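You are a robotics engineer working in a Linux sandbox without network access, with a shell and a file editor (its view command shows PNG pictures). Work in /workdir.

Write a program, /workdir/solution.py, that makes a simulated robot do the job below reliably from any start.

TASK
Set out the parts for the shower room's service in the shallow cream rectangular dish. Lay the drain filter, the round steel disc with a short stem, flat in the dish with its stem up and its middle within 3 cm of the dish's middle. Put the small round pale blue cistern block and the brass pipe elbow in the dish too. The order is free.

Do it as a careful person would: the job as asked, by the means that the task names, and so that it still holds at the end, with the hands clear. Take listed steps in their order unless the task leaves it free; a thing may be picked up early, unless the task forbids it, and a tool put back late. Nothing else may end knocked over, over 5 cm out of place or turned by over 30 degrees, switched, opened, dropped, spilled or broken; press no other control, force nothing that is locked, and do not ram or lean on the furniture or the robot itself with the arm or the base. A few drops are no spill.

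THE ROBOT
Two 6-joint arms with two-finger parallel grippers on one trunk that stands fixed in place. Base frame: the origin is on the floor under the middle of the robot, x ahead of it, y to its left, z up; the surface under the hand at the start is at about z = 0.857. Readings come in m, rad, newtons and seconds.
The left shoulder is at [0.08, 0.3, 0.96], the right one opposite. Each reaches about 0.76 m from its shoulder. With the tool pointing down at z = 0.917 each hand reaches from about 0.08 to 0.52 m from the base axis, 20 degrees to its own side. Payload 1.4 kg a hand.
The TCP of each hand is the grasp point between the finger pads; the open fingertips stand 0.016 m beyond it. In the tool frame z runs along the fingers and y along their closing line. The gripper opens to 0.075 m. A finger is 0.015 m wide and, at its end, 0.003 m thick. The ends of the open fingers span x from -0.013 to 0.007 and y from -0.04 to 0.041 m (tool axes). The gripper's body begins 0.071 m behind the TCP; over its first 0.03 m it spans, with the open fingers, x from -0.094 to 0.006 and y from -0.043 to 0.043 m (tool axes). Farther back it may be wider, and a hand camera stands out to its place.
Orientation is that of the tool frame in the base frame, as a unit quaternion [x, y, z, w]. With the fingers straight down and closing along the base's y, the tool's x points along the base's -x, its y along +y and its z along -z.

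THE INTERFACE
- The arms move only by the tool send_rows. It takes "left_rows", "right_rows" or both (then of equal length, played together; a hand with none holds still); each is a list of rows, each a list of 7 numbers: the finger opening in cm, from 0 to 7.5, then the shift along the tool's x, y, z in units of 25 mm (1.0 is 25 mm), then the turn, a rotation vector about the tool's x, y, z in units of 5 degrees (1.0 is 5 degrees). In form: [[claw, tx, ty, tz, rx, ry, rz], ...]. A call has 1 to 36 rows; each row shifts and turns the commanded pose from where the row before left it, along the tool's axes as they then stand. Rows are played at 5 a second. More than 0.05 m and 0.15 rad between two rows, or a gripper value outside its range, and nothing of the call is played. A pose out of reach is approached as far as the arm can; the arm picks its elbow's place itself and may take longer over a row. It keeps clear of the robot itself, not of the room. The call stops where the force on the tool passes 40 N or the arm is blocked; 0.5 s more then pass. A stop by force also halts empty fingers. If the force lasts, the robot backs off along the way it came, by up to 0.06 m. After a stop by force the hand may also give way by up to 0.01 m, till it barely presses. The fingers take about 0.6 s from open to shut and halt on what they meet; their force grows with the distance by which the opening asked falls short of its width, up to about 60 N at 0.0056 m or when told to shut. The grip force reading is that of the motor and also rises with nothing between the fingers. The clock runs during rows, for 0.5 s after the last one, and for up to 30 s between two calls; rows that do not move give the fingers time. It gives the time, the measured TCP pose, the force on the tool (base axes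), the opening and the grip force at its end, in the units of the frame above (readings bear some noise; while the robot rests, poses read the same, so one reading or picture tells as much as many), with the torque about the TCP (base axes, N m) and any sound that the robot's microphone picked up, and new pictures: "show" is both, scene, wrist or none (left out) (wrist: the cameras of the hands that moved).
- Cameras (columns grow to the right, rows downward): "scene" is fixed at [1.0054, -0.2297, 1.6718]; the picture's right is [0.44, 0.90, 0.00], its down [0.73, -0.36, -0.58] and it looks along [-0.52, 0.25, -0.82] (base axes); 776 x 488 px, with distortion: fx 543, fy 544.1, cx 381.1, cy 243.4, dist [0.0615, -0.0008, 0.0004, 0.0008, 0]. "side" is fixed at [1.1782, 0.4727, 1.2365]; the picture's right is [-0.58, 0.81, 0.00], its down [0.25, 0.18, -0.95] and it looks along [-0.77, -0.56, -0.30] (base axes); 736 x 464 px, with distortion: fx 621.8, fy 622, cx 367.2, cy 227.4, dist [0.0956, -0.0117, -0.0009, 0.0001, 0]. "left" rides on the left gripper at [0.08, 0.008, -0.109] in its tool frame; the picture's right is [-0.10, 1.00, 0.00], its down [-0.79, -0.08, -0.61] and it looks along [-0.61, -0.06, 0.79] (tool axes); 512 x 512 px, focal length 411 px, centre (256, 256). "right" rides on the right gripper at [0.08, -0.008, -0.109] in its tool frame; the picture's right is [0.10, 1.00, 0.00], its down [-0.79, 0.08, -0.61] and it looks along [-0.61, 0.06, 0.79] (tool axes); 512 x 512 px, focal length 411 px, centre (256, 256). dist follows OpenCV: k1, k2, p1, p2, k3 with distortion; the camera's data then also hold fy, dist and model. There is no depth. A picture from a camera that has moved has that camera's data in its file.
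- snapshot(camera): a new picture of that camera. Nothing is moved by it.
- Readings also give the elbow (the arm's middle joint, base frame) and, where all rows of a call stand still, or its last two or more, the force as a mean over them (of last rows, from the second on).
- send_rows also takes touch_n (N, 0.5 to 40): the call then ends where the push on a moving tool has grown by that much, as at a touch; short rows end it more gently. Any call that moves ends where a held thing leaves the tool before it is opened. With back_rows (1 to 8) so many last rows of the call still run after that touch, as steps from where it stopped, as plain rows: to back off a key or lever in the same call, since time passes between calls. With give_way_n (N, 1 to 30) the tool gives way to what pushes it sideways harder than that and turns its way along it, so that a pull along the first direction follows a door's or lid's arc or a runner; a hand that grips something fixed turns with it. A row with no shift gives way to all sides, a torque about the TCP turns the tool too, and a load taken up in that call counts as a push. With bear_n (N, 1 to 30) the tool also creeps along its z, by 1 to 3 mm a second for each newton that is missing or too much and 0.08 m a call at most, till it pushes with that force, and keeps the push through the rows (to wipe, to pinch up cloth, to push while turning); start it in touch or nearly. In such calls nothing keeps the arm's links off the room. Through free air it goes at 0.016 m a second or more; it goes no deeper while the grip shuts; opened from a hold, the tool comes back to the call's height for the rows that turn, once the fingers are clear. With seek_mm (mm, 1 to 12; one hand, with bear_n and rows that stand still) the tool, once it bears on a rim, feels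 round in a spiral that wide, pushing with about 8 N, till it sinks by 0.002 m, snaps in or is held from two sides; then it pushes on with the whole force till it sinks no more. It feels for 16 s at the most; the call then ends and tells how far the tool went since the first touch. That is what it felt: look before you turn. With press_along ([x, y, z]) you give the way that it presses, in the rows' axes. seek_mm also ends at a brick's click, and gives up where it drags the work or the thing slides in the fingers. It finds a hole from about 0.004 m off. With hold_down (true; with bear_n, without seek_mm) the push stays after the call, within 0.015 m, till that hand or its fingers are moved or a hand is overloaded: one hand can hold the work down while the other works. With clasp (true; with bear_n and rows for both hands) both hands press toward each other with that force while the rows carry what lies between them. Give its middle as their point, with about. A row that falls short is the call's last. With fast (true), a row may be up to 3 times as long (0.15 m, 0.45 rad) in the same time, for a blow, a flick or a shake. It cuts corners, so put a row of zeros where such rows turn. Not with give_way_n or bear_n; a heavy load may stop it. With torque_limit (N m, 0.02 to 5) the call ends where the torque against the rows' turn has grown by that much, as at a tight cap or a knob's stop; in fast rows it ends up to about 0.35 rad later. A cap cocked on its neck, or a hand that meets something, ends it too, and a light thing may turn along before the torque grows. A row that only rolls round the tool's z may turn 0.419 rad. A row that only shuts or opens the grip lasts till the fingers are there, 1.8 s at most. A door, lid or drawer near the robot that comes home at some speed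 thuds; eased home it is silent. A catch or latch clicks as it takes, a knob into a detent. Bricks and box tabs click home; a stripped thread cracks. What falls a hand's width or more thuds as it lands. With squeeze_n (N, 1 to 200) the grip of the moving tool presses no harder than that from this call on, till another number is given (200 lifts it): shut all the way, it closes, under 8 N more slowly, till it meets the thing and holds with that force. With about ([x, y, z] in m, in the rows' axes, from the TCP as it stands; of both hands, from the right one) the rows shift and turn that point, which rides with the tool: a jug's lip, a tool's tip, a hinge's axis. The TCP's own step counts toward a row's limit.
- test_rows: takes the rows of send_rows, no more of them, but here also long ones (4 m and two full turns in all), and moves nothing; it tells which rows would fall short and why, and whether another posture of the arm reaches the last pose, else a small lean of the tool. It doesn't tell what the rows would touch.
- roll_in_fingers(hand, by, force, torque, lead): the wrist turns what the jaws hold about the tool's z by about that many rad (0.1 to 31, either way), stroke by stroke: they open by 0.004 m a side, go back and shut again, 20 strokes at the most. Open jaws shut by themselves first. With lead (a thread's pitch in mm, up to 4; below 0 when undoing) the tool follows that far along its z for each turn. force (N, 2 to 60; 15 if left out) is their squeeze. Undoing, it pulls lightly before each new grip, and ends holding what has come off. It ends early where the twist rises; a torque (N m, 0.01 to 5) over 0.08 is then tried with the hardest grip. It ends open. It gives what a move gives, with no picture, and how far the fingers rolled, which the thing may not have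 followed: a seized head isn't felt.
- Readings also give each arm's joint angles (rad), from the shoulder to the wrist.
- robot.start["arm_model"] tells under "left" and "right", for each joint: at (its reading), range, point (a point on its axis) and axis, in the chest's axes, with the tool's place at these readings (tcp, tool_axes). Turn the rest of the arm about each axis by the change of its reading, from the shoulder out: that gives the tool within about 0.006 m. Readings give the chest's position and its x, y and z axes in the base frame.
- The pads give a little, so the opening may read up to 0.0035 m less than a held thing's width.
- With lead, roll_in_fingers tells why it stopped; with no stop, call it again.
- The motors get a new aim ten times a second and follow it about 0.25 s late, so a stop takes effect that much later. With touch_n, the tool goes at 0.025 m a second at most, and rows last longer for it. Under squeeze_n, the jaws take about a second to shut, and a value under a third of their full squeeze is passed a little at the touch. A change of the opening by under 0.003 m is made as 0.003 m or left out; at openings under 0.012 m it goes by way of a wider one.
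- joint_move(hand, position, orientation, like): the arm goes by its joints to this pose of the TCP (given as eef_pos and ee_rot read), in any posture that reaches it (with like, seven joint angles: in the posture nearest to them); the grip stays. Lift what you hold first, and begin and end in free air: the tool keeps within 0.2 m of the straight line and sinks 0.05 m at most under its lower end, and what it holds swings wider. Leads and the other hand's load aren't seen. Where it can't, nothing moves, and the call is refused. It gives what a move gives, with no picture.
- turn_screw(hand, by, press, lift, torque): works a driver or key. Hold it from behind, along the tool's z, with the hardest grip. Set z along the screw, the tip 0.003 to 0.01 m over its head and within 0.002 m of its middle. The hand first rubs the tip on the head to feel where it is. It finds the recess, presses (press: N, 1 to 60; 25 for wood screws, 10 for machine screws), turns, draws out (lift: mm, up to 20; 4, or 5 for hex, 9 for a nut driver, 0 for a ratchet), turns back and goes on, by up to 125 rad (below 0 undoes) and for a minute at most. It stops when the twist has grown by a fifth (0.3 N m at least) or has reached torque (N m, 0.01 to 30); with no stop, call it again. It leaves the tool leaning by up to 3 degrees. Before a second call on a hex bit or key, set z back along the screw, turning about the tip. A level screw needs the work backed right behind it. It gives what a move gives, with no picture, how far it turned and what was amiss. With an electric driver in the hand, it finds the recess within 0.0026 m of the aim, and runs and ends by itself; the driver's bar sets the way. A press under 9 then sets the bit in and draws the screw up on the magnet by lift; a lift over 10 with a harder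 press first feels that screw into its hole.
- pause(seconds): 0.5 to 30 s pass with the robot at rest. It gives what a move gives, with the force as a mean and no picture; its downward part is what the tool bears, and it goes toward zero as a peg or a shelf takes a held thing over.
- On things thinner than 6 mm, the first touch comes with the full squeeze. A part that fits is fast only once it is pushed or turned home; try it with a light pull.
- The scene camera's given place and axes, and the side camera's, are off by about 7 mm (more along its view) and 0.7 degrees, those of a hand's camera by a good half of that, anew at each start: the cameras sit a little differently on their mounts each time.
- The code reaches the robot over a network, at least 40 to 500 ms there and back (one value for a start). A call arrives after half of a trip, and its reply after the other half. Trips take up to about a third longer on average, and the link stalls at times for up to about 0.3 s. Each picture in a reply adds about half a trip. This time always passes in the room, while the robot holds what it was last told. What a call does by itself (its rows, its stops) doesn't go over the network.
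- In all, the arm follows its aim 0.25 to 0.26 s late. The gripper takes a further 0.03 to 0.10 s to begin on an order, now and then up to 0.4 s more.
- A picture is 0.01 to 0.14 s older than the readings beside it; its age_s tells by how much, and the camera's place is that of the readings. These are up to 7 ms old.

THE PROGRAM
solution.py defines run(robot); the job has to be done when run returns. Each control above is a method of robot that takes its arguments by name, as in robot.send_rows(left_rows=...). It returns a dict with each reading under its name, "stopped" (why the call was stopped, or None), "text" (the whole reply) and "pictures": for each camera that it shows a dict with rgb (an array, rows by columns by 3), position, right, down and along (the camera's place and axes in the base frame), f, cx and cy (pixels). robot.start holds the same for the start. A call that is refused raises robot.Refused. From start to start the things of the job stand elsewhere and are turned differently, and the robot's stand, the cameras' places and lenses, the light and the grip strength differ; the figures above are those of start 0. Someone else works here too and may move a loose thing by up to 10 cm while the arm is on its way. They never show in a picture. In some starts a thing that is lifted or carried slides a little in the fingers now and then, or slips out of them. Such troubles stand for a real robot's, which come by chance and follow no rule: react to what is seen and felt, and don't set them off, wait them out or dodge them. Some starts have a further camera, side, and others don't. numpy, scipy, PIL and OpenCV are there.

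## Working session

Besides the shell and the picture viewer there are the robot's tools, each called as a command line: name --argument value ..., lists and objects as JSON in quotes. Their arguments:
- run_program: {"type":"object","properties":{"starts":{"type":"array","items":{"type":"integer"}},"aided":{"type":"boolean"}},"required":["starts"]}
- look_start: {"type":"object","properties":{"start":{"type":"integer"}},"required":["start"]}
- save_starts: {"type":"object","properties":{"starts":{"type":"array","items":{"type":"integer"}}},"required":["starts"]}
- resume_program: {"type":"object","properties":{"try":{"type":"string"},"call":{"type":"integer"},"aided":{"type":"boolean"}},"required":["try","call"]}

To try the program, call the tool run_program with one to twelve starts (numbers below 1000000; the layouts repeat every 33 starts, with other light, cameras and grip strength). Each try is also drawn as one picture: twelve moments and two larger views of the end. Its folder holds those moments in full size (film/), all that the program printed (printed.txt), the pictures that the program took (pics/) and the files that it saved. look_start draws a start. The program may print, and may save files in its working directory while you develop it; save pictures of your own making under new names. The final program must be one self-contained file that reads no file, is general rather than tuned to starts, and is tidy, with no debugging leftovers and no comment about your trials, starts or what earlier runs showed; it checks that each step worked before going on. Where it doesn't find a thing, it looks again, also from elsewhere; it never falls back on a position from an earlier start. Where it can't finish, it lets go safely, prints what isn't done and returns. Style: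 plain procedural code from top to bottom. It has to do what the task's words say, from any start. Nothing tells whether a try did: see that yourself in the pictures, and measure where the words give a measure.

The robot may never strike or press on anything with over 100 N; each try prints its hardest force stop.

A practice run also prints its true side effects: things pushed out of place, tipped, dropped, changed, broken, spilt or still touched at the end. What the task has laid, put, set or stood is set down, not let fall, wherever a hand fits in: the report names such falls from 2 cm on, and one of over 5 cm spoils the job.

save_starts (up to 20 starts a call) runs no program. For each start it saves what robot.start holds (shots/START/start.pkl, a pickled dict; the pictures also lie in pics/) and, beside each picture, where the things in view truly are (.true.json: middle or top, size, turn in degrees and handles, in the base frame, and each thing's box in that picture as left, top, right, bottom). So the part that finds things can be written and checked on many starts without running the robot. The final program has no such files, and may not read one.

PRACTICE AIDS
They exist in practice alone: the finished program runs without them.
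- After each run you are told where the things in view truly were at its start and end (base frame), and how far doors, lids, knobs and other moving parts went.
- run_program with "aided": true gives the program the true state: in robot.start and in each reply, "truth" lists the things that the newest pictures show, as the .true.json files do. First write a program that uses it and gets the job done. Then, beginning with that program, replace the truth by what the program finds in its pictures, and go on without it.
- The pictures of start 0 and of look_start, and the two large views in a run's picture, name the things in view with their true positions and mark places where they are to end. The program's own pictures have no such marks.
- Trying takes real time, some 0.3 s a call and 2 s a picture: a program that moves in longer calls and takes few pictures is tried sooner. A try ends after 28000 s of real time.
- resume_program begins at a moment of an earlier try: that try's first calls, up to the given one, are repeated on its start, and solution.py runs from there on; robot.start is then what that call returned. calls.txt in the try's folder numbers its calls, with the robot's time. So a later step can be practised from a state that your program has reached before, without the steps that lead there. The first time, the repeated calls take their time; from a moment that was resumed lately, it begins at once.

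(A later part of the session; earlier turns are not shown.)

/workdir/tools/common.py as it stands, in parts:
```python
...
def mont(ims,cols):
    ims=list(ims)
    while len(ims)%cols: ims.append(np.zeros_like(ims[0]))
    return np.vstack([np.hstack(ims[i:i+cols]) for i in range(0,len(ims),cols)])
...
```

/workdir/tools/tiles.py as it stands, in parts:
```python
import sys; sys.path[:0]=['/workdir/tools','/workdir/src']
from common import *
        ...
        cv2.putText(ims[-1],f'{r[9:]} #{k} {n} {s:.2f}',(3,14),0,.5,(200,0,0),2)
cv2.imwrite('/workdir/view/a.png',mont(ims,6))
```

View /workdir/runs/030_start24/film.png

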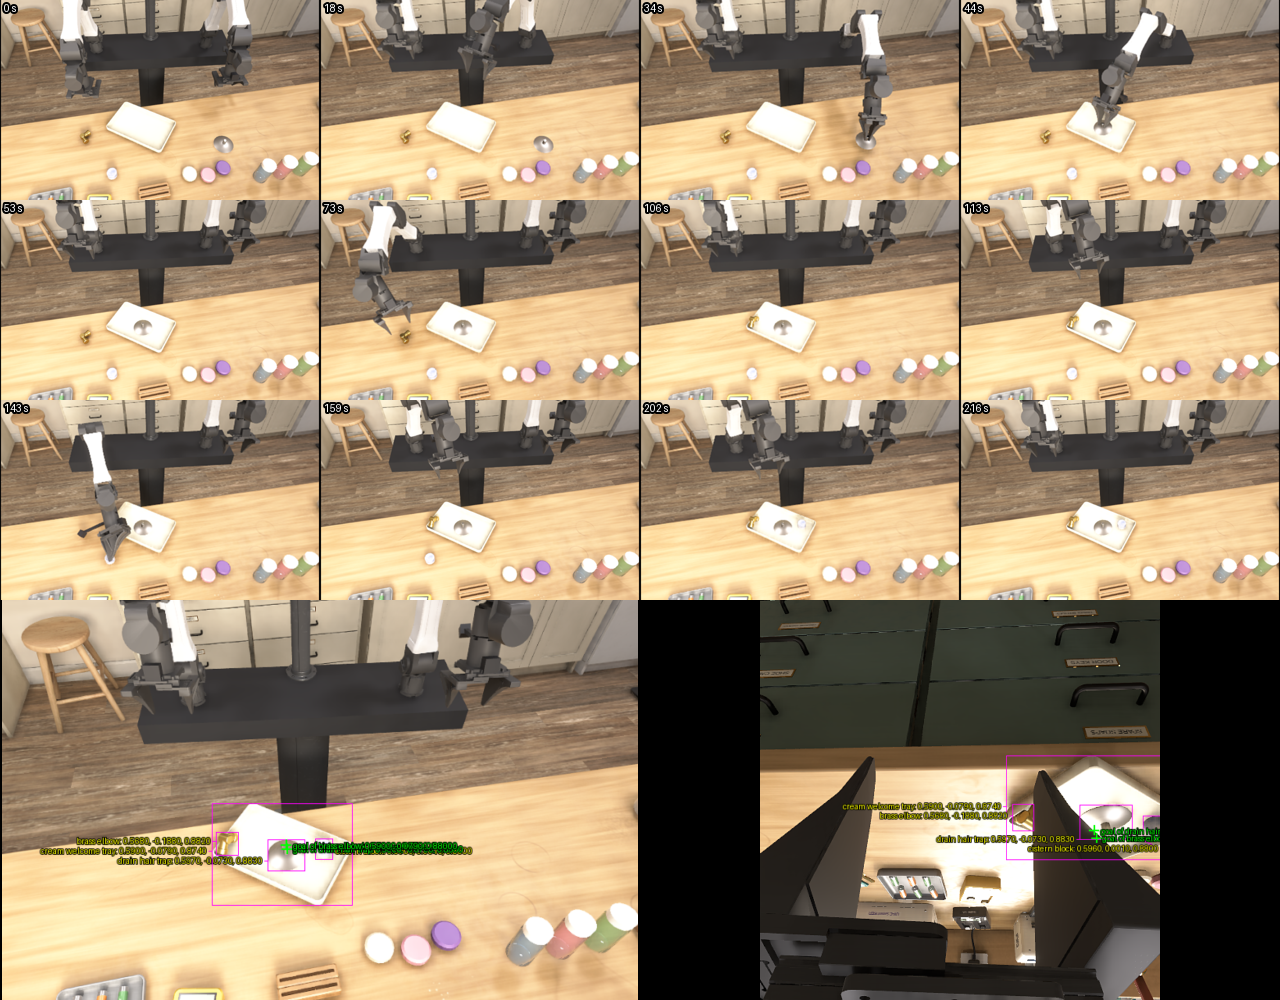

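View /workdir/runs/030_start26/film.png

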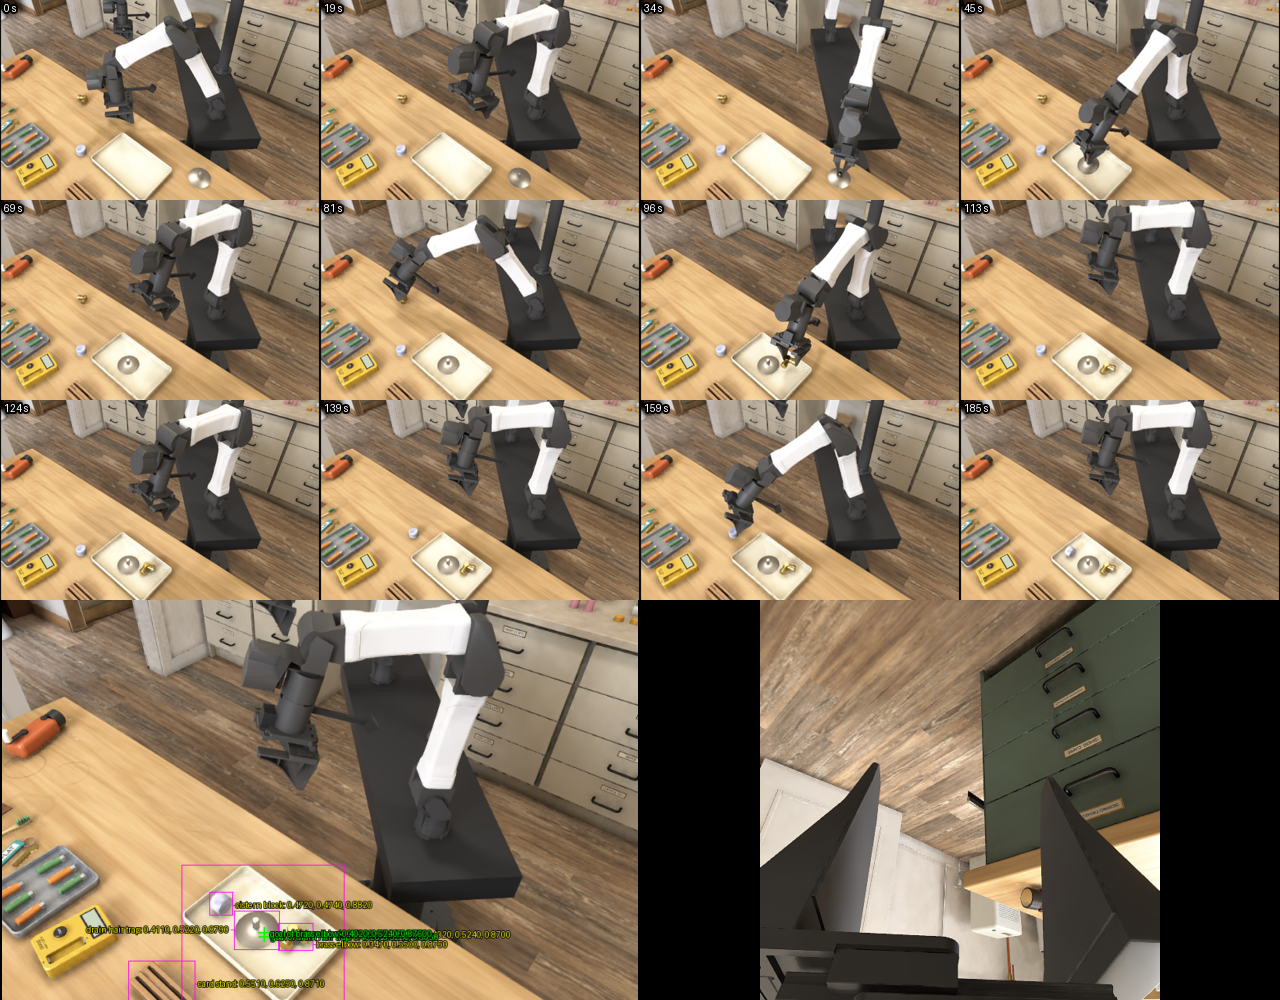

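```bash
cd /workdir && cat > tools/ends.py <<'E'
import sys,glob,re,os; sys.path.insert(0,'/workdir/tools')
from common import *
ims=[]
for d in sorted(glob.glob(f'/workdir/runs/{sys.argv[1]}_start*')):
    f=sorted(p for p in glob.glob(d+'/pics/*.png') if 'left' in p or 'right' in p)
    if len(f)<3: continue
    im=cv2.imread(f[-1])[::-1,::-1][170:].copy(); cv2.putText(im,d.split('_')[-1],(4,330),0,0.7,(0,0,255),2); ims.append(im)
    print(d.split('/')[-1],' '.join(os.path.basename(p)[:3].lstrip('0')+os.path.basename(p)[4] for p in sorted(glob.glob(d+'/pics/*.png'))))
cv2.imwrite('/workdir/view/a.png',mont(ims,3))
E
python3 tools/ends.py 030; head -c 600 runs/030_start24/pics/059_right.json; sed -n 40,52p runs/030_start24/calls.txt
```

```text
030_start23 l r s s 6s 9l 10s 13l 15l 19s 22l 23s 25l 28l 38s 48l 49s 52s 55r 56s 58r 61r 70s 79r 80s 83s 85r 87s 89r 92r 106s 108r 109s 111r 113r 116r 126s 133r 134s
030_start24 l r s s 6s 9l 10s 12l 15l 25s 33l 34s 37s 40r 41s 43r 46r 59r 60s 63s 66r 67s 70r 73r 87s 89r 90s 93r 95r 104s 114r 115s
030_start25 l r s s 6s 9l 10s 12l 15l 27s 30l 31s 33l 36l 47s 57l 58s 61s 64r 65s 67r 70r 81s 89r 90s 92s 94r 95s 97r 100r 113s 123r 124s
030_start26 l r s s 6s 9l 10s 12l 15l 24s 33l 34s 36s 39l 40s 43l 45l 56s 65l 66s 69s 72l 73s 76l 78l 82s 85l 86s 88l 91l 103l 104s
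030_start28 l r s s 6s 9l 10s 12l 15l 19s 22l 23s 25l 28l 38s 46l 47s 50s 53l 54s 56l 59l 67s 75l 76s 79s 82r 83s 85r 88r 102s 110r 111s
030_start29 l r s s 6s 9l 10s 12l 15l 24s 35l 36s 38s 41l 42s 44l 48l 59s 69l 70s 73s 76l 77s 80l 82l 92s 101l 102s
030_start30 l r s s 6s 9r 10s 13r 15r 27s 37r 38s 40s 43r 44s 47r 50r 59s 68r 70s 73s 76r 77s 80r 82r 93s 102r 103s
030_start31 l r s s 6s 9l 10s 12l 15l 23s 34l 35s 37s 40l 41s 43l 46l 55s 64l 65s 68s 71l 72s 75l 77l 81s 83l 84s 87l 89l 98s 107l 108s
030_start32 l r s s 6s 10s 14s 18s 20r 22s 25r 27r 39s 42r 43s 46r 48r 63s 72r 73s 75s 78r 79s 81r 84r 95s 98r 99s 101r 104r 113s 120r 121s 123s 125r 126s 128r 130r 140s 149r 150s
{"position": [0.3472, -0.1684, 1.0995], "right": [-0.455, 0.8884, -0.0621], "down": [0.4032, 0.2677, 0.8751], "along": [0.794, 0.3732, -0.48], "f": 410.7, "cx": 256.0, "cy": 256.0, "age_s": 0.026}40 79.9 s send_rows
41 81.4 s send_rows
42 82.4 s send_rows
43 86.7 s send_rows
44 88.0 s send_rows
45 89.2 s send_rows
46 91.1 s send_rows
47 91.2 s snapshot
48 91.5 s snapshot
49 105.6 s send_rows
50 105.6 s snapshot
51 112.2 s send_rows
52 112.3 s snapshot
```

View /workdir/view/a.png

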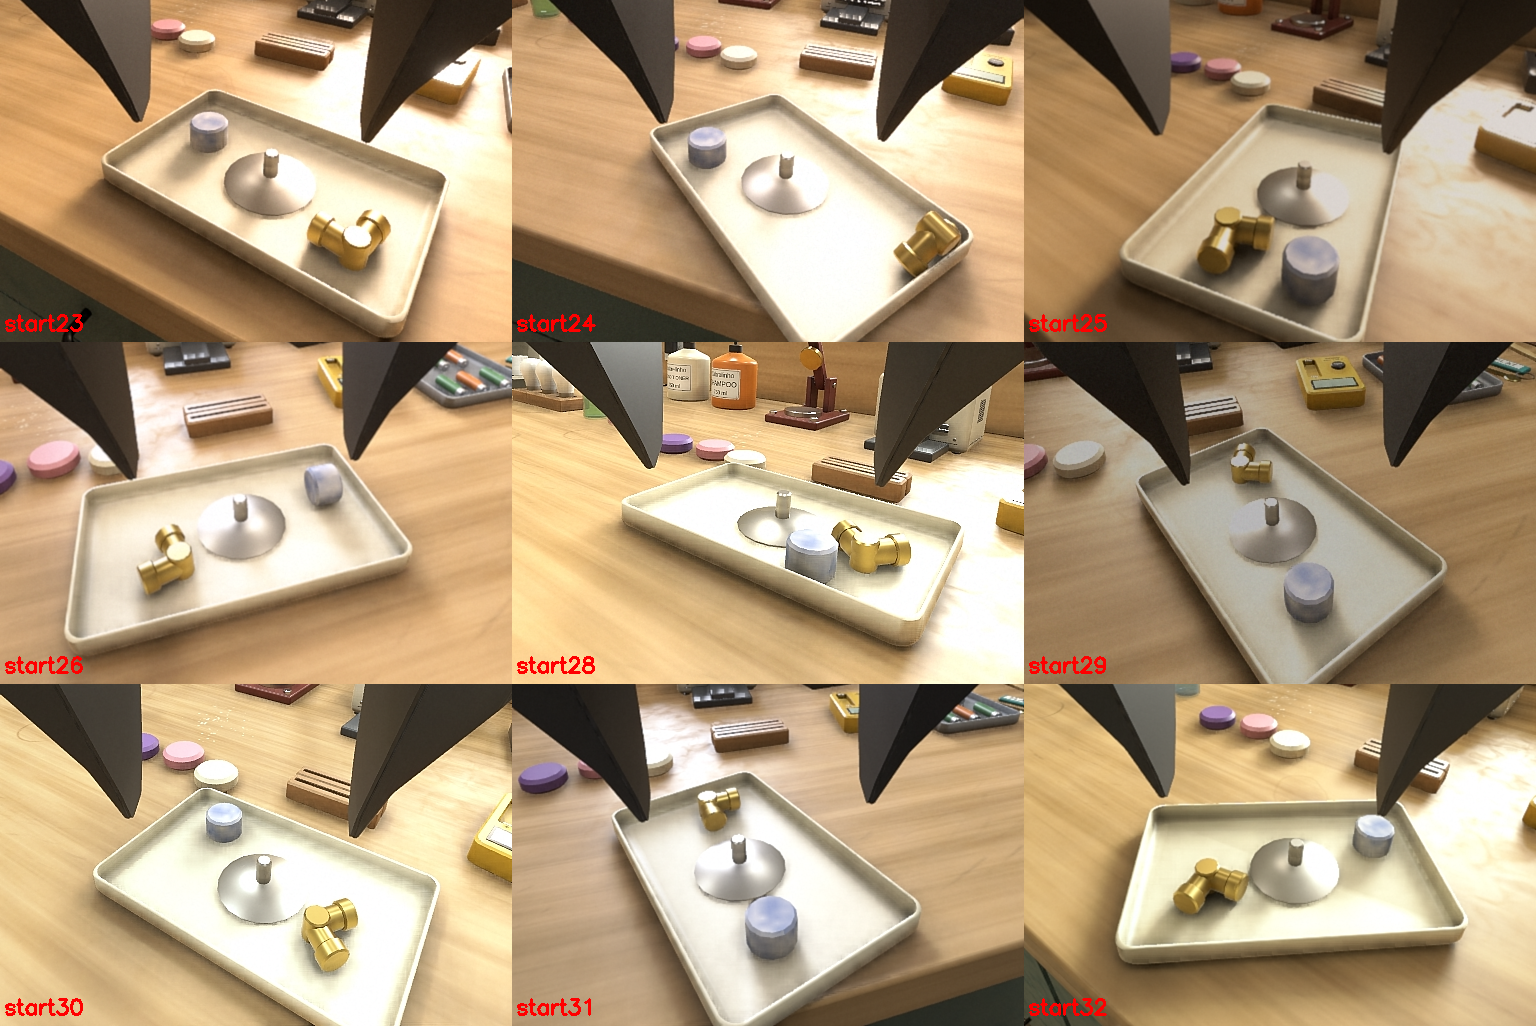

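run_program --starts '[60,159,200,201,205,208,221,222,224,227,228,230]'

```text
start 60: the simulator could not run this start; take another

start 159: the program ran to its end; ended at 209 s after 100 calls; force stops 0; side effects: none; picture: runs/031_start159/film.png
truly, at the start (base frame, m): drain hair trap middle [0.668, 0.308, 0.884], turned 161.0 degrees; cream welcome tray top [0.62, 0.098, 0.873], turned 6.0 degrees; cistern block middle [0.735, -0.071, 0.881], turned -53.0 degrees; cream welcome tray middle [0.62, 0.098, 0.879], turned 6.0 degrees; brass elbow middle [0.556, -0.049, 0.88], turned 4.0 degrees; spare soaps drawer middle [0.65, 0.135, 0.693], slid to 0.0 (shut 0.0, open 0.304); plain soap round middle [0.754, 0.38, 0.878], turned 97.0 degrees; plain soap round middle [0.768, 0.261, 0.878], turned 97.0 degrees; plain soap round middle [0.776, 0.322, 0.878], turned 97.0 degrees; sewing things drawer middle [0.72, -0.442, 0.693], slid to 0.0 (shut 0.0, open 0.304); torch switch middle [0.663, -0.641, 0.914], slid to -0.0 (shut 0.0, open 0.003); travel bottle middle [0.79, 0.495, 0.918], turned 97.0 degrees; wind-up torch middle [0.693, -0.626, 0.892], turned -63.0 degrees; travel bottle cap middle [0.79, 0.495, 0.962], turned 97.0 degrees; rechargeable cell middle [0.838, -0.221, 0.88], turned -87.0 degrees
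truly, at the end (base frame, m): drain hair trap middle [0.625, 0.101, 0.888], turned 140.0 degrees; cream welcome tray top [0.62, 0.098, 0.873], turned 6.0 degrees; cistern block middle [0.555, 0.121, 0.885], turned -10.0 degrees; cream welcome tray middle [0.62, 0.098, 0.879], turned 6.0 degrees; brass elbow middle [0.551, 0.066, 0.884], turned 39.0 degrees; plain soap round middle [0.754, 0.38, 0.878], turned 97.0 degrees
truly, parts that move: spare soaps drawer slides from 0 (shut) to 304 (open) mm: 0 at the start, 0 to 0 on the way, 0 at the end; sewing things drawer slides from 0 (shut) to 304 (open) mm: 0 at the start, 0 to 0 on the way, 0 at the end; torch switch slides from 0 (shut) to 3 (open) mm: -0 at the start, -0 to -0 on the way, -0 at the end; cell test key slides from 0 (shut) to 3 (open) mm: -0 at the start, -0 to -0 on the way, -0 at the end; door keys drawer slides from 0 (shut) to 304 (open) mm: 0 at the start, 0 to 0 on the way, 0 at the end

start 200: the program ran to its end; ended at 254 s after 107 calls; force stops 0; side effects: none; picture: runs/031_start200/film.png
truly, at the start (base frame, m): drain hair trap middle [0.701, 0.282, 0.875], turned 70.0 degrees; cream welcome tray top [0.66, -0.001, 0.865], turned 75.0 degrees; cistern block middle [0.751, -0.198, 0.872], turned -14.0 degrees; cream welcome tray middle [0.66, -0.001, 0.87], turned 75.0 degrees; brass elbow middle [0.597, -0.23, 0.871], turned -147.0 degrees; rechargeable cell middle [0.806, -0.343, 0.871], turned -96.0 degrees; rechargeable cell middle [0.803, -0.375, 0.871], turned -97.0 degrees; rechargeable cell middle [0.8, -0.412, 0.871], turned -98.0 degrees; sewing things drawer middle [0.64, -0.604, 0.685], slid to 0.0 (shut 0.0, open 0.304); spare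 soaps drawer middle [0.687, -0.024, 0.685], slid to 0.0 (shut 0.0, open 0.304)
truly, at the end (base frame, m): drain hair trap middle [0.65, -0.001, 0.879], turned 49.0 degrees; cream welcome tray top [0.659, 0.011, 0.865], turned 75.0 degrees; cistern block middle [0.603, -0.057, 0.876], turned -7.0 degrees; cream welcome tray middle [0.659, 0.011, 0.87], turned 75.0 degrees; brass elbow middle [0.67, -0.058, 0.875], turned -159.0 degrees
truly, parts that move: sewing things drawer slides from 0 (shut) to 304 (open) mm: 0 at the start, 0 to 0 on the way, 0 at the end; spare soaps drawer slides from 0 (shut) to 304 (open) mm: 0 at the start, 0 to 0 on the way, 0 at the end; cell test key slides from 0 (shut) to 3 (open) mm: -0 at the start, -0 to -0 on the way, -0 at the end; door keys drawer slides from 0 (shut) to 304 (open) mm: 0 at the start, 0 to 0 on the way, 0 at the end

start 201: the program ran to its end; ended at 184 s after 86 calls; force stops 0; side effects: none; picture: runs/031_start201/film.png
truly, at the start (base frame, m): drain hair trap middle [0.624, 0.243, 0.867], turned -112.0 degrees; cream welcome tray top [0.567, 0.033, 0.856], turned 105.0 degrees; cistern block middle [0.726, -0.206, 0.864], turned 154.0 degrees; cream welcome tray middle [0.567, 0.033, 0.862], turned 105.0 degrees; brass elbow middle [0.564, -0.268, 0.863], turned -34.0 degrees; plain soap round middle [0.762, 0.272, 0.861], turned 94.0 degrees; plain soap round middle [0.781, 0.213, 0.861], turned 94.0 degrees; plain soap round middle [0.771, 0.152, 0.861], turned 94.0 degrees; travel bottle middle [0.803, 0.385, 0.9], turned 94.0 degrees; rechargeable cell middle [0.814, -0.264, 0.863], turned -87.0 degrees; rechargeable cell middle [0.817, -0.296, 0.863],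 turned -88.0 degrees; travel bottle cap middle [0.803, 0.385, 0.945], turned 94.0 degrees; spare soaps drawer middle [0.647, 0.032, 0.676], slid to 0.0 (shut 0.0, open 0.304); rechargeable cell middle [0.819, -0.333, 0.863], turned -89.0 degrees; spare cells drawer middle [0.602, 0.612, 0.676], slid to 0.0 (shut 0.0, open 0.304); travel bottle middle [0.798, 0.455, 0.9], turned 94.0 degrees
truly, at the end (base frame, m): drain hair trap middle [0.568, 0.036, 0.871], turned -134.0 degrees; cream welcome tray top [0.567, 0.033, 0.856], turned 105.0 degrees; cistern block middle [0.583, 0.097, 0.868], turned -176.0 degrees; cream welcome tray middle [0.567, 0.033, 0.862], turned 105.0 degrees; brass elbow middle [0.56, -0.049, 0.867], turned 61.0 degrees
truly, parts that move: spare soaps drawer slides from 0 (shut) to 304 (open) mm: 0 at the start, 0 to 0 on the way, 0 at the end; spare cells drawer slides from 0 (shut) to 304 (open) mm: 0 at the start, 0 to 0 on the way, 0 at the end; sewing things drawer slides from 0 (shut) to 304 (open) mm: 0 at the start, 0 to 0 on the way, 0 at the end; cell test key slides from 0 (shut) to 3 (open) mm: -0 at the start, -0 to -0 on the way, -0 at the end; door keys drawer slides from 0 (shut) to 304 (open) mm: 0 at the start, 0 to 0 on the way, 0 at the end

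start 205: the program ran to its end; ended at 174 s after 90 calls; force stops 0; side effects: none; picture: runs/031_start205/film.png
truly, at the start (base frame, m): drain hair trap middle [0.52, 0.302, 0.872], turned -94.0 degrees; cream welcome tray top [0.653, 0.014, 0.861], turned 160.0 degrees; cistern block middle [0.764, -0.199, 0.869], turned -176.0 degrees; cream welcome tray middle [0.653, 0.014, 0.867], turned 160.0 degrees; brass elbow middle [0.622, -0.179, 0.868], turned 140.0 degrees; spare cells drawer middle [0.603, 0.708, 0.681], slid to 0.0 (shut 0.0, open 0.304); sewing things drawer middle [0.715, -0.451, 0.681], slid to 0.0 (shut 0.0, open 0.304); torch switch middle [0.653, -0.648, 0.902], slid to -0.0 (shut 0.0, open 0.003); wind-up torch middle [0.683, -0.634, 0.88], turned -64.0 degrees; rechargeable cell middle [0.839, -0.233, 0.868], turned -88.0 degrees
truly, at the end (base frame, m): drain hair trap middle [0.649, 0.013, 0.876], turned -121.0 degrees; cream welcome tray top [0.653, 0.014, 0.861], turned 160.0 degrees; cistern block middle [0.567, 0.005, 0.873], turned -134.0 degrees; cream welcome tray middle [0.653, 0.014, 0.867], turned 160.0 degrees; brass elbow middle [0.597, 0.064, 0.872], turned 95.0 degrees
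truly, parts that move: spare cells drawer slides from 0 (shut) to 304 (open) mm: 0 at the start, 0 to 0 on the way, 0 at the end; sewing things drawer slides from 0 (shut) to 304 (open) mm: 0 at the start, 0 to 0 on the way, 0 at the end; torch switch slides from 0 (shut) to 3 (open) mm: -0 at the start, -0 to -0 on the way, -0 at the end; spare soaps drawer slides from 0 (shut) to 304 (open) mm: 0 at the start, 0 to 0 on the way, 0 at the end; cell test key slides from 0 (shut) to 3 (open) mm: -0 at the start, -0 to -0 on the way, -0 at the end; door keys drawer slides from 0 (shut) to 304 (open) mm: 0 at the start, 0 to 0 on the way, 0 at the end

start 208: the program ran to its end; ended at 230 s after 114 calls; force stops 0; side effects: none; picture: runs/031_start208/film.png
truly, at the start (base frame, m): drain hair trap middle [0.691, -0.139, 0.876], turned -121.0 degrees; cream welcome tray top [0.539, -0.378, 0.866], turned 46.0 degrees; cistern block middle [0.47, -0.61, 0.873], turned -73.0 degrees; cream welcome tray middle [0.539, -0.378, 0.871], turned 46.0 degrees; brass elbow middle [0.343, -0.505, 0.872], turned 131.0 degrees; spare soaps drawer middle [0.558, -0.394, 0.686], slid to 0.0 (shut 0.0, open 0.304); plain soap round middle [0.731, -0.395, 0.87], turned 50.0 degrees; card stand middle [0.678, -0.519, 0.872], turned 50.0 degrees; plain soap round middle [0.781, -0.358, 0.87], turned 50.0 degrees; plain soap round middle [0.808, -0.302, 0.87], turned 50.0 degrees; door keys drawer middle [0.558, -0.394, 0.513], slid to 0.0 (shut 0.0, open 0.304); cell tester middle [0.587, -0.678, 0.874], turned -141.0 degrees; rechargeable cell middle [0.472, -0.724, 0.872], turned -131.0 degrees; cell test key middle [0.583, -0.699, 0.89], slid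 to -0.0 (shut 0.0, open 0.003)
truly, at the end (base frame, m): drain hair trap middle [0.547, -0.376, 0.88], turned -136.0 degrees; cream welcome tray top [0.539, -0.378, 0.866], turned 46.0 degrees; cistern block middle [0.612, -0.332, 0.882], turned 82.0 degrees; cream welcome tray middle [0.539, -0.378, 0.871], turned 46.0 degrees; brass elbow middle [0.481, -0.411, 0.876], turned 134.0 degrees; spare soaps drawer middle [0.558, -0.394, 0.686], slid to 0.0 (shut 0.0, open 0.304)
truly, parts that move: spare soaps drawer slides from 0 (shut) to 304 (open) mm: 0 at the start, 0 to 0 on the way, 0 at the end; door keys drawer slides from 0 (shut) to 304 (open) mm: 0 at the start, 0 to 0 on the way, 0 at the end; cell test key slides from 0 (shut) to 3 (open) mm: -0 at the start, -0 to -0 on the way, -0 at the end; spare cells drawer slides from 0 (shut) to 304 (open) mm: 0 at the start, 0 to 0 on the way, 0 at the end

start 221: the program ran to its end; ended at 153 s after 80 calls; force stops 0; side effects: none; picture: runs/031_start221/film.png
truly, at the start (base frame, m): drain hair trap middle [0.686, -0.228, 0.879], turned 143.0 degrees; cream welcome tray top [0.393, -0.474, 0.868], turned -142.0 degrees; cistern block middle [0.411, -0.675, 0.876], turned 137.0 degrees; cream welcome tray middle [0.393, -0.474, 0.874], turned -142.0 degrees; brass elbow middle [0.249, -0.683, 0.875], turned 173.0 degrees; spare soaps drawer middle [0.516, -0.458, 0.688], slid to 0.0 (shut 0.0, open 0.304); plain soap round middle [0.688, -0.477, 0.873], turned 44.0 degrees; card stand middle [0.622, -0.596, 0.875], turned 44.0 degrees; plain soap round middle [0.741, -0.446, 0.873], turned 44.0 degrees; plain soap round middle [0.774, -0.394, 0.873], turned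 44.0 degrees; door keys drawer middle [0.516, -0.458, 0.516], slid to 0.0 (shut 0.0, open 0.304)
truly, at the end (base frame, m): drain hair trap middle [0.4, -0.471, 0.883], turned 101.0 degrees; cream welcome tray top [0.394, -0.474, 0.868], turned -142.0 degrees; cistern block middle [0.468, -0.446, 0.88], turned -168.0 degrees; cream welcome tray middle [0.394, -0.474, 0.874], turned -142.0 degrees; brass elbow middle [0.344, -0.496, 0.88], turned -120.0 degrees; spare soaps drawer middle [0.516, -0.458, 0.688], slid to 0.0 (shut 0.0, open 0.304); plain soap round middle [0.688, -0.477, 0.873], turned 44.0 degrees; card stand middle [0.622, -0.596, 0.875], turned 44.0 degrees
truly, parts that move: spare soaps drawer slides from 0 (shut) to 304 (open) mm: 0 at the start, 0 to 0 on the way, 0 at the end; door keys drawer slides from 0 (shut) to 304 (open) mm: 0 at the start, 0 to 0 on the way, 0 at the end; spare cells drawer slides from 0 (shut) to 304 (open) mm: 0 at the start, 0 to 0 on the way, 0 at the end; cell test key slides from 0 (shut) to 3 (open) mm: -0 at the start, -0 to -0 on the way, -0 at the end

start 222: the program ran to its end; ended at 194 s after 100 calls; force stops 0; side effects: none; picture: runs/031_start222/film.png
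truly, at the start (base frame, m): drain hair trap middle [0.693, 0.226, 0.883], turned 155.0 degrees; cream welcome tray top [0.59, -0.079, 0.872], turned 59.0 degrees; cistern block middle [0.78, -0.186, 0.88], turned 26.0 degrees; cream welcome tray middle [0.59, -0.079, 0.878], turned 59.0 degrees; brass elbow middle [0.626, -0.288, 0.879], turned -143.0 degrees; spare cells drawer middle [0.618, 0.532, 0.692], slid to 0.0 (shut 0.0, open 0.304); plain soap round middle [0.788, 0.196, 0.877], turned 96.0 degrees; spare soaps drawer middle [0.679, -0.046, 0.692], slid to 0.0 (shut 0.0, open 0.304); travel bottle middle [0.826, 0.311, 0.916], turned 96.0 degrees; travel bottle middle [0.818, 0.381, 0.916], turned 96.0 degrees; travel bottle cap middle [0.826, 0.311, 0.961], turned 96.0 degrees; travel bottle cap middle [0.818, 0.381, 0.961], turned 96.0 degrees; alarm test key middle [0.548, 0.71, 0.904], slid to -0.0 (shut 0.0, open 0.003); travel bottle middle [0.811, 0.45, 0.916], turned 96.0 degrees; plain soap round middle [0.809, 0.138, 0.877], turned 96.0 degrees; travel bottle cap middle [0.811, 0.45, 0.961], turned 96.0 degrees
truly, at the end (base frame, m): drain hair trap middle [0.597, -0.075, 0.887], turned 128.0 degrees; cream welcome tray top [0.59, -0.079, 0.872], turned 59.0 degrees; cistern block middle [0.603, -0.003, 0.884], turned 26.0 degrees; cream welcome tray middle [0.59, -0.079, 0.878], turned 59.0 degrees; brass elbow middle [0.547, -0.132, 0.883], turned -137.0 degrees
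truly, parts that move: spare cells drawer slides from 0 (shut) to 304 (open) mm: 0 at the start, 0 to 0 on the way, 0 at the end; spare soaps drawer slides from 0 (shut) to 304 (open) mm: 0 at the start, 0 to 0 on the way, 0 at the end; alarm test key slides from 0 (shut) to 3 (open) mm: -0 at the start, -0 to -0 on the way, -0 at the end; cell test key slides from 0 (shut) to 3 (open) mm: -0 at the start, -0 to -0 on the way, -0 at the end; door keys drawer slides from 0 (shut) to 304 (open) mm: 0 at the start, 0 to 0 on the way, 0 at the end

start 224: the program ran to its end; ended at 234 s after 107 calls; force stops 0; side effects: none; picture: runs/031_start224/film.png
truly, at the start (base frame, m): drain hair trap middle [0.182, 0.583, 0.881], turned 176.0 degrees; cream welcome tray top [0.402, 0.524, 0.871], turned -45.0 degrees; cistern block middle [0.574, 0.455, 0.878], turned -42.0 degrees; cream welcome tray middle [0.402, 0.524, 0.876], turned -45.0 degrees; brass elbow middle [0.608, 0.189, 0.877], turned 169.0 degrees; rechargeable cell middle [0.739, 0.404, 0.877], turned -45.0 degrees; card stand middle [0.551, 0.625, 0.877], turned 136.0 degrees; rechargeable cell middle [0.762, 0.382, 0.877], turned -46.0 degrees; cell tester middle [0.702, 0.522, 0.879], turned -55.0 degrees; plain soap round middle [0.431, 0.687, 0.875], turned 136.0 degrees; cell test key middle [0.723, 0.517, 0.895], slid to -0.0 (shut 0.0, open 0.003); rechargeable cell middle [0.788, 0.356, 0.877], turned -48.0 degrees; cell tray middle [0.789, 0.41, 0.875], turned -44.0 degrees; rechargeable cell middle [0.79, 0.463, 0.877], turned -40.0 degrees; door keys drawer middle [0.417, 0.515, 0.518], slid to 0.0 (shut 0.0, open 0.304); rechargeable cell middle [0.816,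 0.437, 0.877], turned -41.0 degrees
truly, at the end (base frame, m): drain hair trap middle [0.414, 0.523, 0.885], turned 145.0 degrees; cream welcome tray top [0.402, 0.524, 0.871], turned -45.0 degrees; cistern block middle [0.394, 0.591, 0.882], turned -17.0 degrees; cream welcome tray middle [0.402, 0.524, 0.876], turned -45.0 degrees; brass elbow middle [0.345, 0.549, 0.881], turned -120.0 degrees; card stand middle [0.551, 0.625, 0.877], turned 136.0 degrees; plain soap round middle [0.431, 0.687, 0.875], turned 136.0 degrees
truly, parts that move: cell test key slides from 0 (shut) to 3 (open) mm: -0 at the start, -0 to -0 on the way, -0 at the end; door keys drawer slides from 0 (shut) to 304 (open) mm: 0 at the start, 0 to 0 on the way, 0 at the end; sewing things drawer slides from 0 (shut) to 304 (open) mm: 0 at the start, 0 to 0 on the way, 0 at the end

start 227: the program ran to its end; ended at 219 s after 88 calls; force stops 0; side effects: none; picture: runs/031_start227/film.png
truly, at the start (base frame, m): drain hair trap middle [0.223, 0.668, 0.869], turned 168.0 degrees; cream welcome tray top [0.379, 0.554, 0.858], turned -111.0 degrees; cistern block middle [0.558, 0.516, 0.866], turned -38.0 degrees; cream welcome tray middle [0.379, 0.554, 0.864], turned -111.0 degrees; brass elbow middle [0.512, 0.357, 0.865], turned 57.0 degrees; rechargeable cell middle [0.682, 0.521, 0.865], turned -41.0 degrees; rechargeable cell middle [0.706, 0.501, 0.865], turned -41.0 degrees; spare soaps drawer middle [0.352, 0.606, 0.678], slid to 0.0 (shut 0.0, open 0.304); rechargeable cell middle [0.735, 0.477, 0.865], turned -43.0 degrees; cell tray middle [0.731, 0.531, 0.863], turned -40.0 degrees; cell tester middle [0.636, 0.635, 0.867], turned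 -51.0 degrees; cell test key middle [0.657, 0.632, 0.882], slid to -0.0 (shut 0.0, open 0.003); card stand middle [0.477, 0.726, 0.865], turned 140.0 degrees; rechargeable cell middle [0.728, 0.583, 0.865], turned -36.0 degrees; rechargeable cell middle [0.757, 0.56, 0.865], turned -37.0 degrees; flat key middle [0.812, 0.445, 0.857], turned 160.0 degrees
truly, at the end (base frame, m): drain hair trap middle [0.377, 0.557, 0.873], turned 143.0 degrees; cream welcome tray top [0.379, 0.554, 0.858], turned -111.0 degrees; cistern block middle [0.337, 0.496, 0.87], turned -25.0 degrees; cream welcome tray middle [0.379, 0.554, 0.864], turned -111.0 degrees; brass elbow middle [0.433, 0.613, 0.869], turned 111.0 degrees
truly, parts that move: spare soaps drawer slides from 0 (shut) to 304 (open) mm: 0 at the start, 0 to 0 on the way, 0 at the end; cell test key slides from 0 (shut) to 3 (open) mm: -0 at the start, -0 to -0 on the way, -0 at the end

start 228: the program ran to its end; ended at 325 s after 175 calls; force stops 0; side effects: none; picture: runs/031_start228/film.png
truly, at the start (base frame, m): drain hair trap middle [0.53, 0.121, 0.879], turned 163.0 degrees; cream welcome tray top [0.698, -0.057, 0.868], turned 96.0 degrees; cistern block middle [0.771, -0.274, 0.876], turned 0.0 degrees; cream welcome tray middle [0.698, -0.057, 0.874], turned 96.0 degrees; brass elbow middle [0.716, -0.347, 0.875], turned 10.0 degrees; spare cells drawer middle [0.608, 0.538, 0.688], slid to 0.0 (shut 0.0, open 0.304); plain soap round middle [0.78, 0.203, 0.873], turned 96.0 degrees; spare soaps drawer middle [0.673, -0.04, 0.688], slid to 0.0 (shut 0.0, open 0.304); plain soap round middle [0.801, 0.146, 0.873], turned 96.0 degrees
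truly, at the end (base frame, m): drain hair trap middle [0.705, -0.057, 0.883], turned 130.0 degrees; cream welcome tray top [0.698, -0.057, 0.868], turned 96.0 degrees; cistern block middle [0.679, 0.003, 0.88], turned 26.0 degrees; cream welcome tray middle [0.698, -0.057, 0.874], turned 96.0 degrees; brass elbow middle [0.691, -0.121, 0.879], turned 33.0 degrees
truly, parts that move: spare cells drawer slides from 0 (shut) to 304 (open) mm: 0 at the start, 0 to 0 on the way, 0 at the end; spare soaps drawer slides from 0 (shut) to 304 (open) mm: 0 at the start, 0 to 0 on the way, 0 at the end; cell test key slides from 0 (shut) to 3 (open) mm: -0 at the start, -0 to -0 on the way, -0 at the end

start 230: the program ran to its end; ended at 181 s after 90 calls; force stops 0; side effects: none; picture: runs/031_start230/film.png
truly, at the start (base frame, m): drain hair trap middle [0.706, -0.294, 0.883], turned -179.0 degrees; cream welcome tray top [0.471, -0.45, 0.872], turned -99.0 degrees; cistern block middle [0.393, -0.705, 0.88], turned 171.0 degrees; cream welcome tray middle [0.471, -0.45, 0.878], turned -99.0 degrees; brass elbow middle [0.303, -0.655, 0.879], turned -39.0 degrees; spare soaps drawer middle [0.502, -0.48, 0.692], slid to 0.0 (shut 0.0, open 0.304); plain soap round middle [0.672, -0.51, 0.877], turned 40.0 degrees; card stand middle [0.598, -0.624, 0.879], turned 40.0 degrees
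truly, at the end (base frame, m): drain hair trap middle [0.468, -0.455, 0.887], turned 169.0 degrees; cream welcome tray top [0.471, -0.45, 0.872], turned -99.0 degrees; cistern block middle [0.483, -0.526, 0.884], turned -143.0 degrees; cream welcome tray middle [0.471, -0.45, 0.878], turned -99.0 degrees; brass elbow middle [0.465, -0.381, 0.883], turned -55.0 degrees; spare soaps drawer middle [0.502, -0.48, 0.692], slid to 0.0 (shut 0.0, open 0.304); plain soap round middle [0.672, -0.51, 0.877], turned 40.0 degrees
truly, parts that move: spare soaps drawer slides from 0 (shut) to 304 (open) mm: 0 at the start, 0 to 0 on the way, 0 at the end; cell test key slides from 0 (shut) to 3 (open) mm: -0 at the start, -0 to -0 on the way, -0 at the end; spare cells drawer slides from 0 (shut) to 304 (open) mm: 0 at the start, 0 to 0 on the way, 0 at the end
```

```bash
cd /workdir && python3 - <<'E'
import numpy as np
D={159:([.62,.098,.873],6,[.625,.101,.888],[.555,.121,.885],[.551,.066,.884]),
200:([.659,.011,.865],75,[.65,-.001,.879],[.603,-.057,.876],[.67,-.058,.875]),
201:([.567,.033,.856],105,[.568,.036,.871],[.583,.097,.868],[.56,-.049,.867]),
205:([.653,.014,.861],160,[.649,.013,.876],[.567,.005,.873],[.597,.064,.872]),
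208:([.539,-.378,.866],46,[.547,-.376,.88],[.612,-.332,.882],[.481,-.411,.876]),
221:([.394,-.474,.868],-142,[.4,-.471,.883],[.468,-.446,.88],[.344,-.496,.88]),
222:([.59,-.079,.872],59,[.597,-.075,.887],[.603,-.003,.884],[.547,-.132,.883]),
224:([.402,.524,.871],-45,[.414,.523,.885],[.394,.591,.882],[.345,.549,.881]),
227:([.379,.554,.858],-111,[.377,.557,.873],[.337,.496,.87],[.433,.613,.869]),
228:([.698,-.057,.868],96,[.705,-.057,.883],[.679,.003,.88],[.691,-.121,.879]),
230:([.471,-.45,.872],-99,[.468,-.455,.887],[.483,-.526,.884],[.465,-.381,.883])}
for s,(c,y,*P) in D.items():
    a=np.radians(y);R=np.array([[np.cos(a),-np.sin(a),0],[np.sin(a),np.cos(a),0],[0,0,1]])
    q=[((np.array(p)-c)@R*1000).round() for p in P]; print(s,'filter off',round(np.hypot(*q[0][:2])),*q)
E
cat runs/03[01]_start*/printed.txt; python3 tools/ends.py 031
```

```text
159 filter off 5 [ 5.  2. 15.] [-62.  30.  12.] [-72. -25.  11.]
200 filter off 15 [-14.   6.  14.] [-80.  36.  11.] [-64. -28.  10.]
201 filter off 4 [ 3. -2. 15.] [ 58. -32.  12.] [-77.  28.  11.]
205 filter off 4 [ 3.  2. 15.] [78. 38. 12.] [ 70. -28.  11.]
208 filter off 8 [ 7. -4. 14.] [ 84. -21.  16.] [-64.  19.  10.]
221 filter off 7 [-7.  1. 15.] [-76.  23.  12.] [ 53. -13.  12.]
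222 filter off 8 [ 7. -4. 15.] [72. 28. 12.] [-68.  10.  11.]
224 filter off 12 [ 9.  8. 14.] [-53.  42.  11.] [-58. -23.  10.]
227 filter off 4 [-2. -3. 15.] [ 69. -18.  12.] [-74.  29.  11.]
228 filter off 7 [-1. -7. 15.] [62. 13. 12.] [-63.  14.  11.]
230 filter off 5 [ 5. -2. 15.] [73. 24. 12.] [-67. -17.  11.]
031_start159 l r s s 6s 9l 10s 12l 15l 25s 35l 36s 39s 42r 43s 45r 48r 58s 66r 67s 70s 73r 74s 77r 80r 95s 98r 99s 101r 104r 113s 120r 121s
031_start200 l r s s 6s 9l 10s 13l 15l 27s 30l 31s 34l 36l 46s 55l 56s 59s 62r 63s 65r 68r 79s 88r 89s 92s 94r 95s 97r 100r 120s 129r 130s
031_start201 l r s s 6s 9l 10s 12l 15l 27s 38l 39s 41s 44r 45s 47r 51r 63s 71r 72s 75s 78r 79s 82r 84r 97s 105r 106s
031_start205 l r s s 6s 9l 10s 12l 15l 24s 32l 33s 36s 39r 40s 42r 45r 55s 63r 64s 67s 70r 71s 74r 76r 97s 107r 108s
031_start208 l r s s 6s 9r 10s 12r 15r 25s 34r 35s 37s 40r 41s 43r 46r 55s 65r 66s 69s 71r 72s 75r 77r 91s 93r 94s 96r 99r 109s 111r 112s 114r 117r 126s 133r 134s
031_start221 l r s s 6s 9r 10s 13r 15r 26s 35r 36s 38s 41r 42s 44r 47r 56s 65r 66s 69s 72r 73s 76r 78r 87s 96r 97s
031_start222 l r s s 6s 9l 10s 13l 15l 25s 33l 34s 37s 40r 41s 43r 46r 56s 65r 66s 69s 72r 73s 76r 79r 93s 95r 96s 98r 101r 111s 120r 121s
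031_start224 l r s s 6s 9l 10s 12l 15l 19s 22l 23s 25l 28l 37s 48l 49s 51s 54l 55s 58l 60l 71s 74l 75s 77l 80l 90s 99l 100s 102s 104l 105s 107l 110l 118s 126l 128s
031_start227 l r s s 6s 9l 10s 12l 15l 25s 36l 37s 40s 43l 44s 46l 50l 61s 72l 73s 76s 78l 79s 82l 84l 97s 108l 109s
031_start228 l r s s 6s 9r 10s 12r 15r 19s 22l 23s 25l 28l 40s 51s 54r 55s 57r 60r 71s 74r 75s 77r 80r 92s 101r 102s 104s 106r 107s 109r 112r 132s 140r 141s 143s 145r 146s 148r 150r 163s 170r 171s 173s 175r 176s 178r 180r 188s 197r 198s
031_start230 l r s s 6s 9r 10s 12r 15r 24s 34r 35s 37s 40r 41s 44r 47r 51s 54r 55s 57r 60r 69s 77r 78s 80s 82r 83s 85r 88r 98s 107r 108s
```

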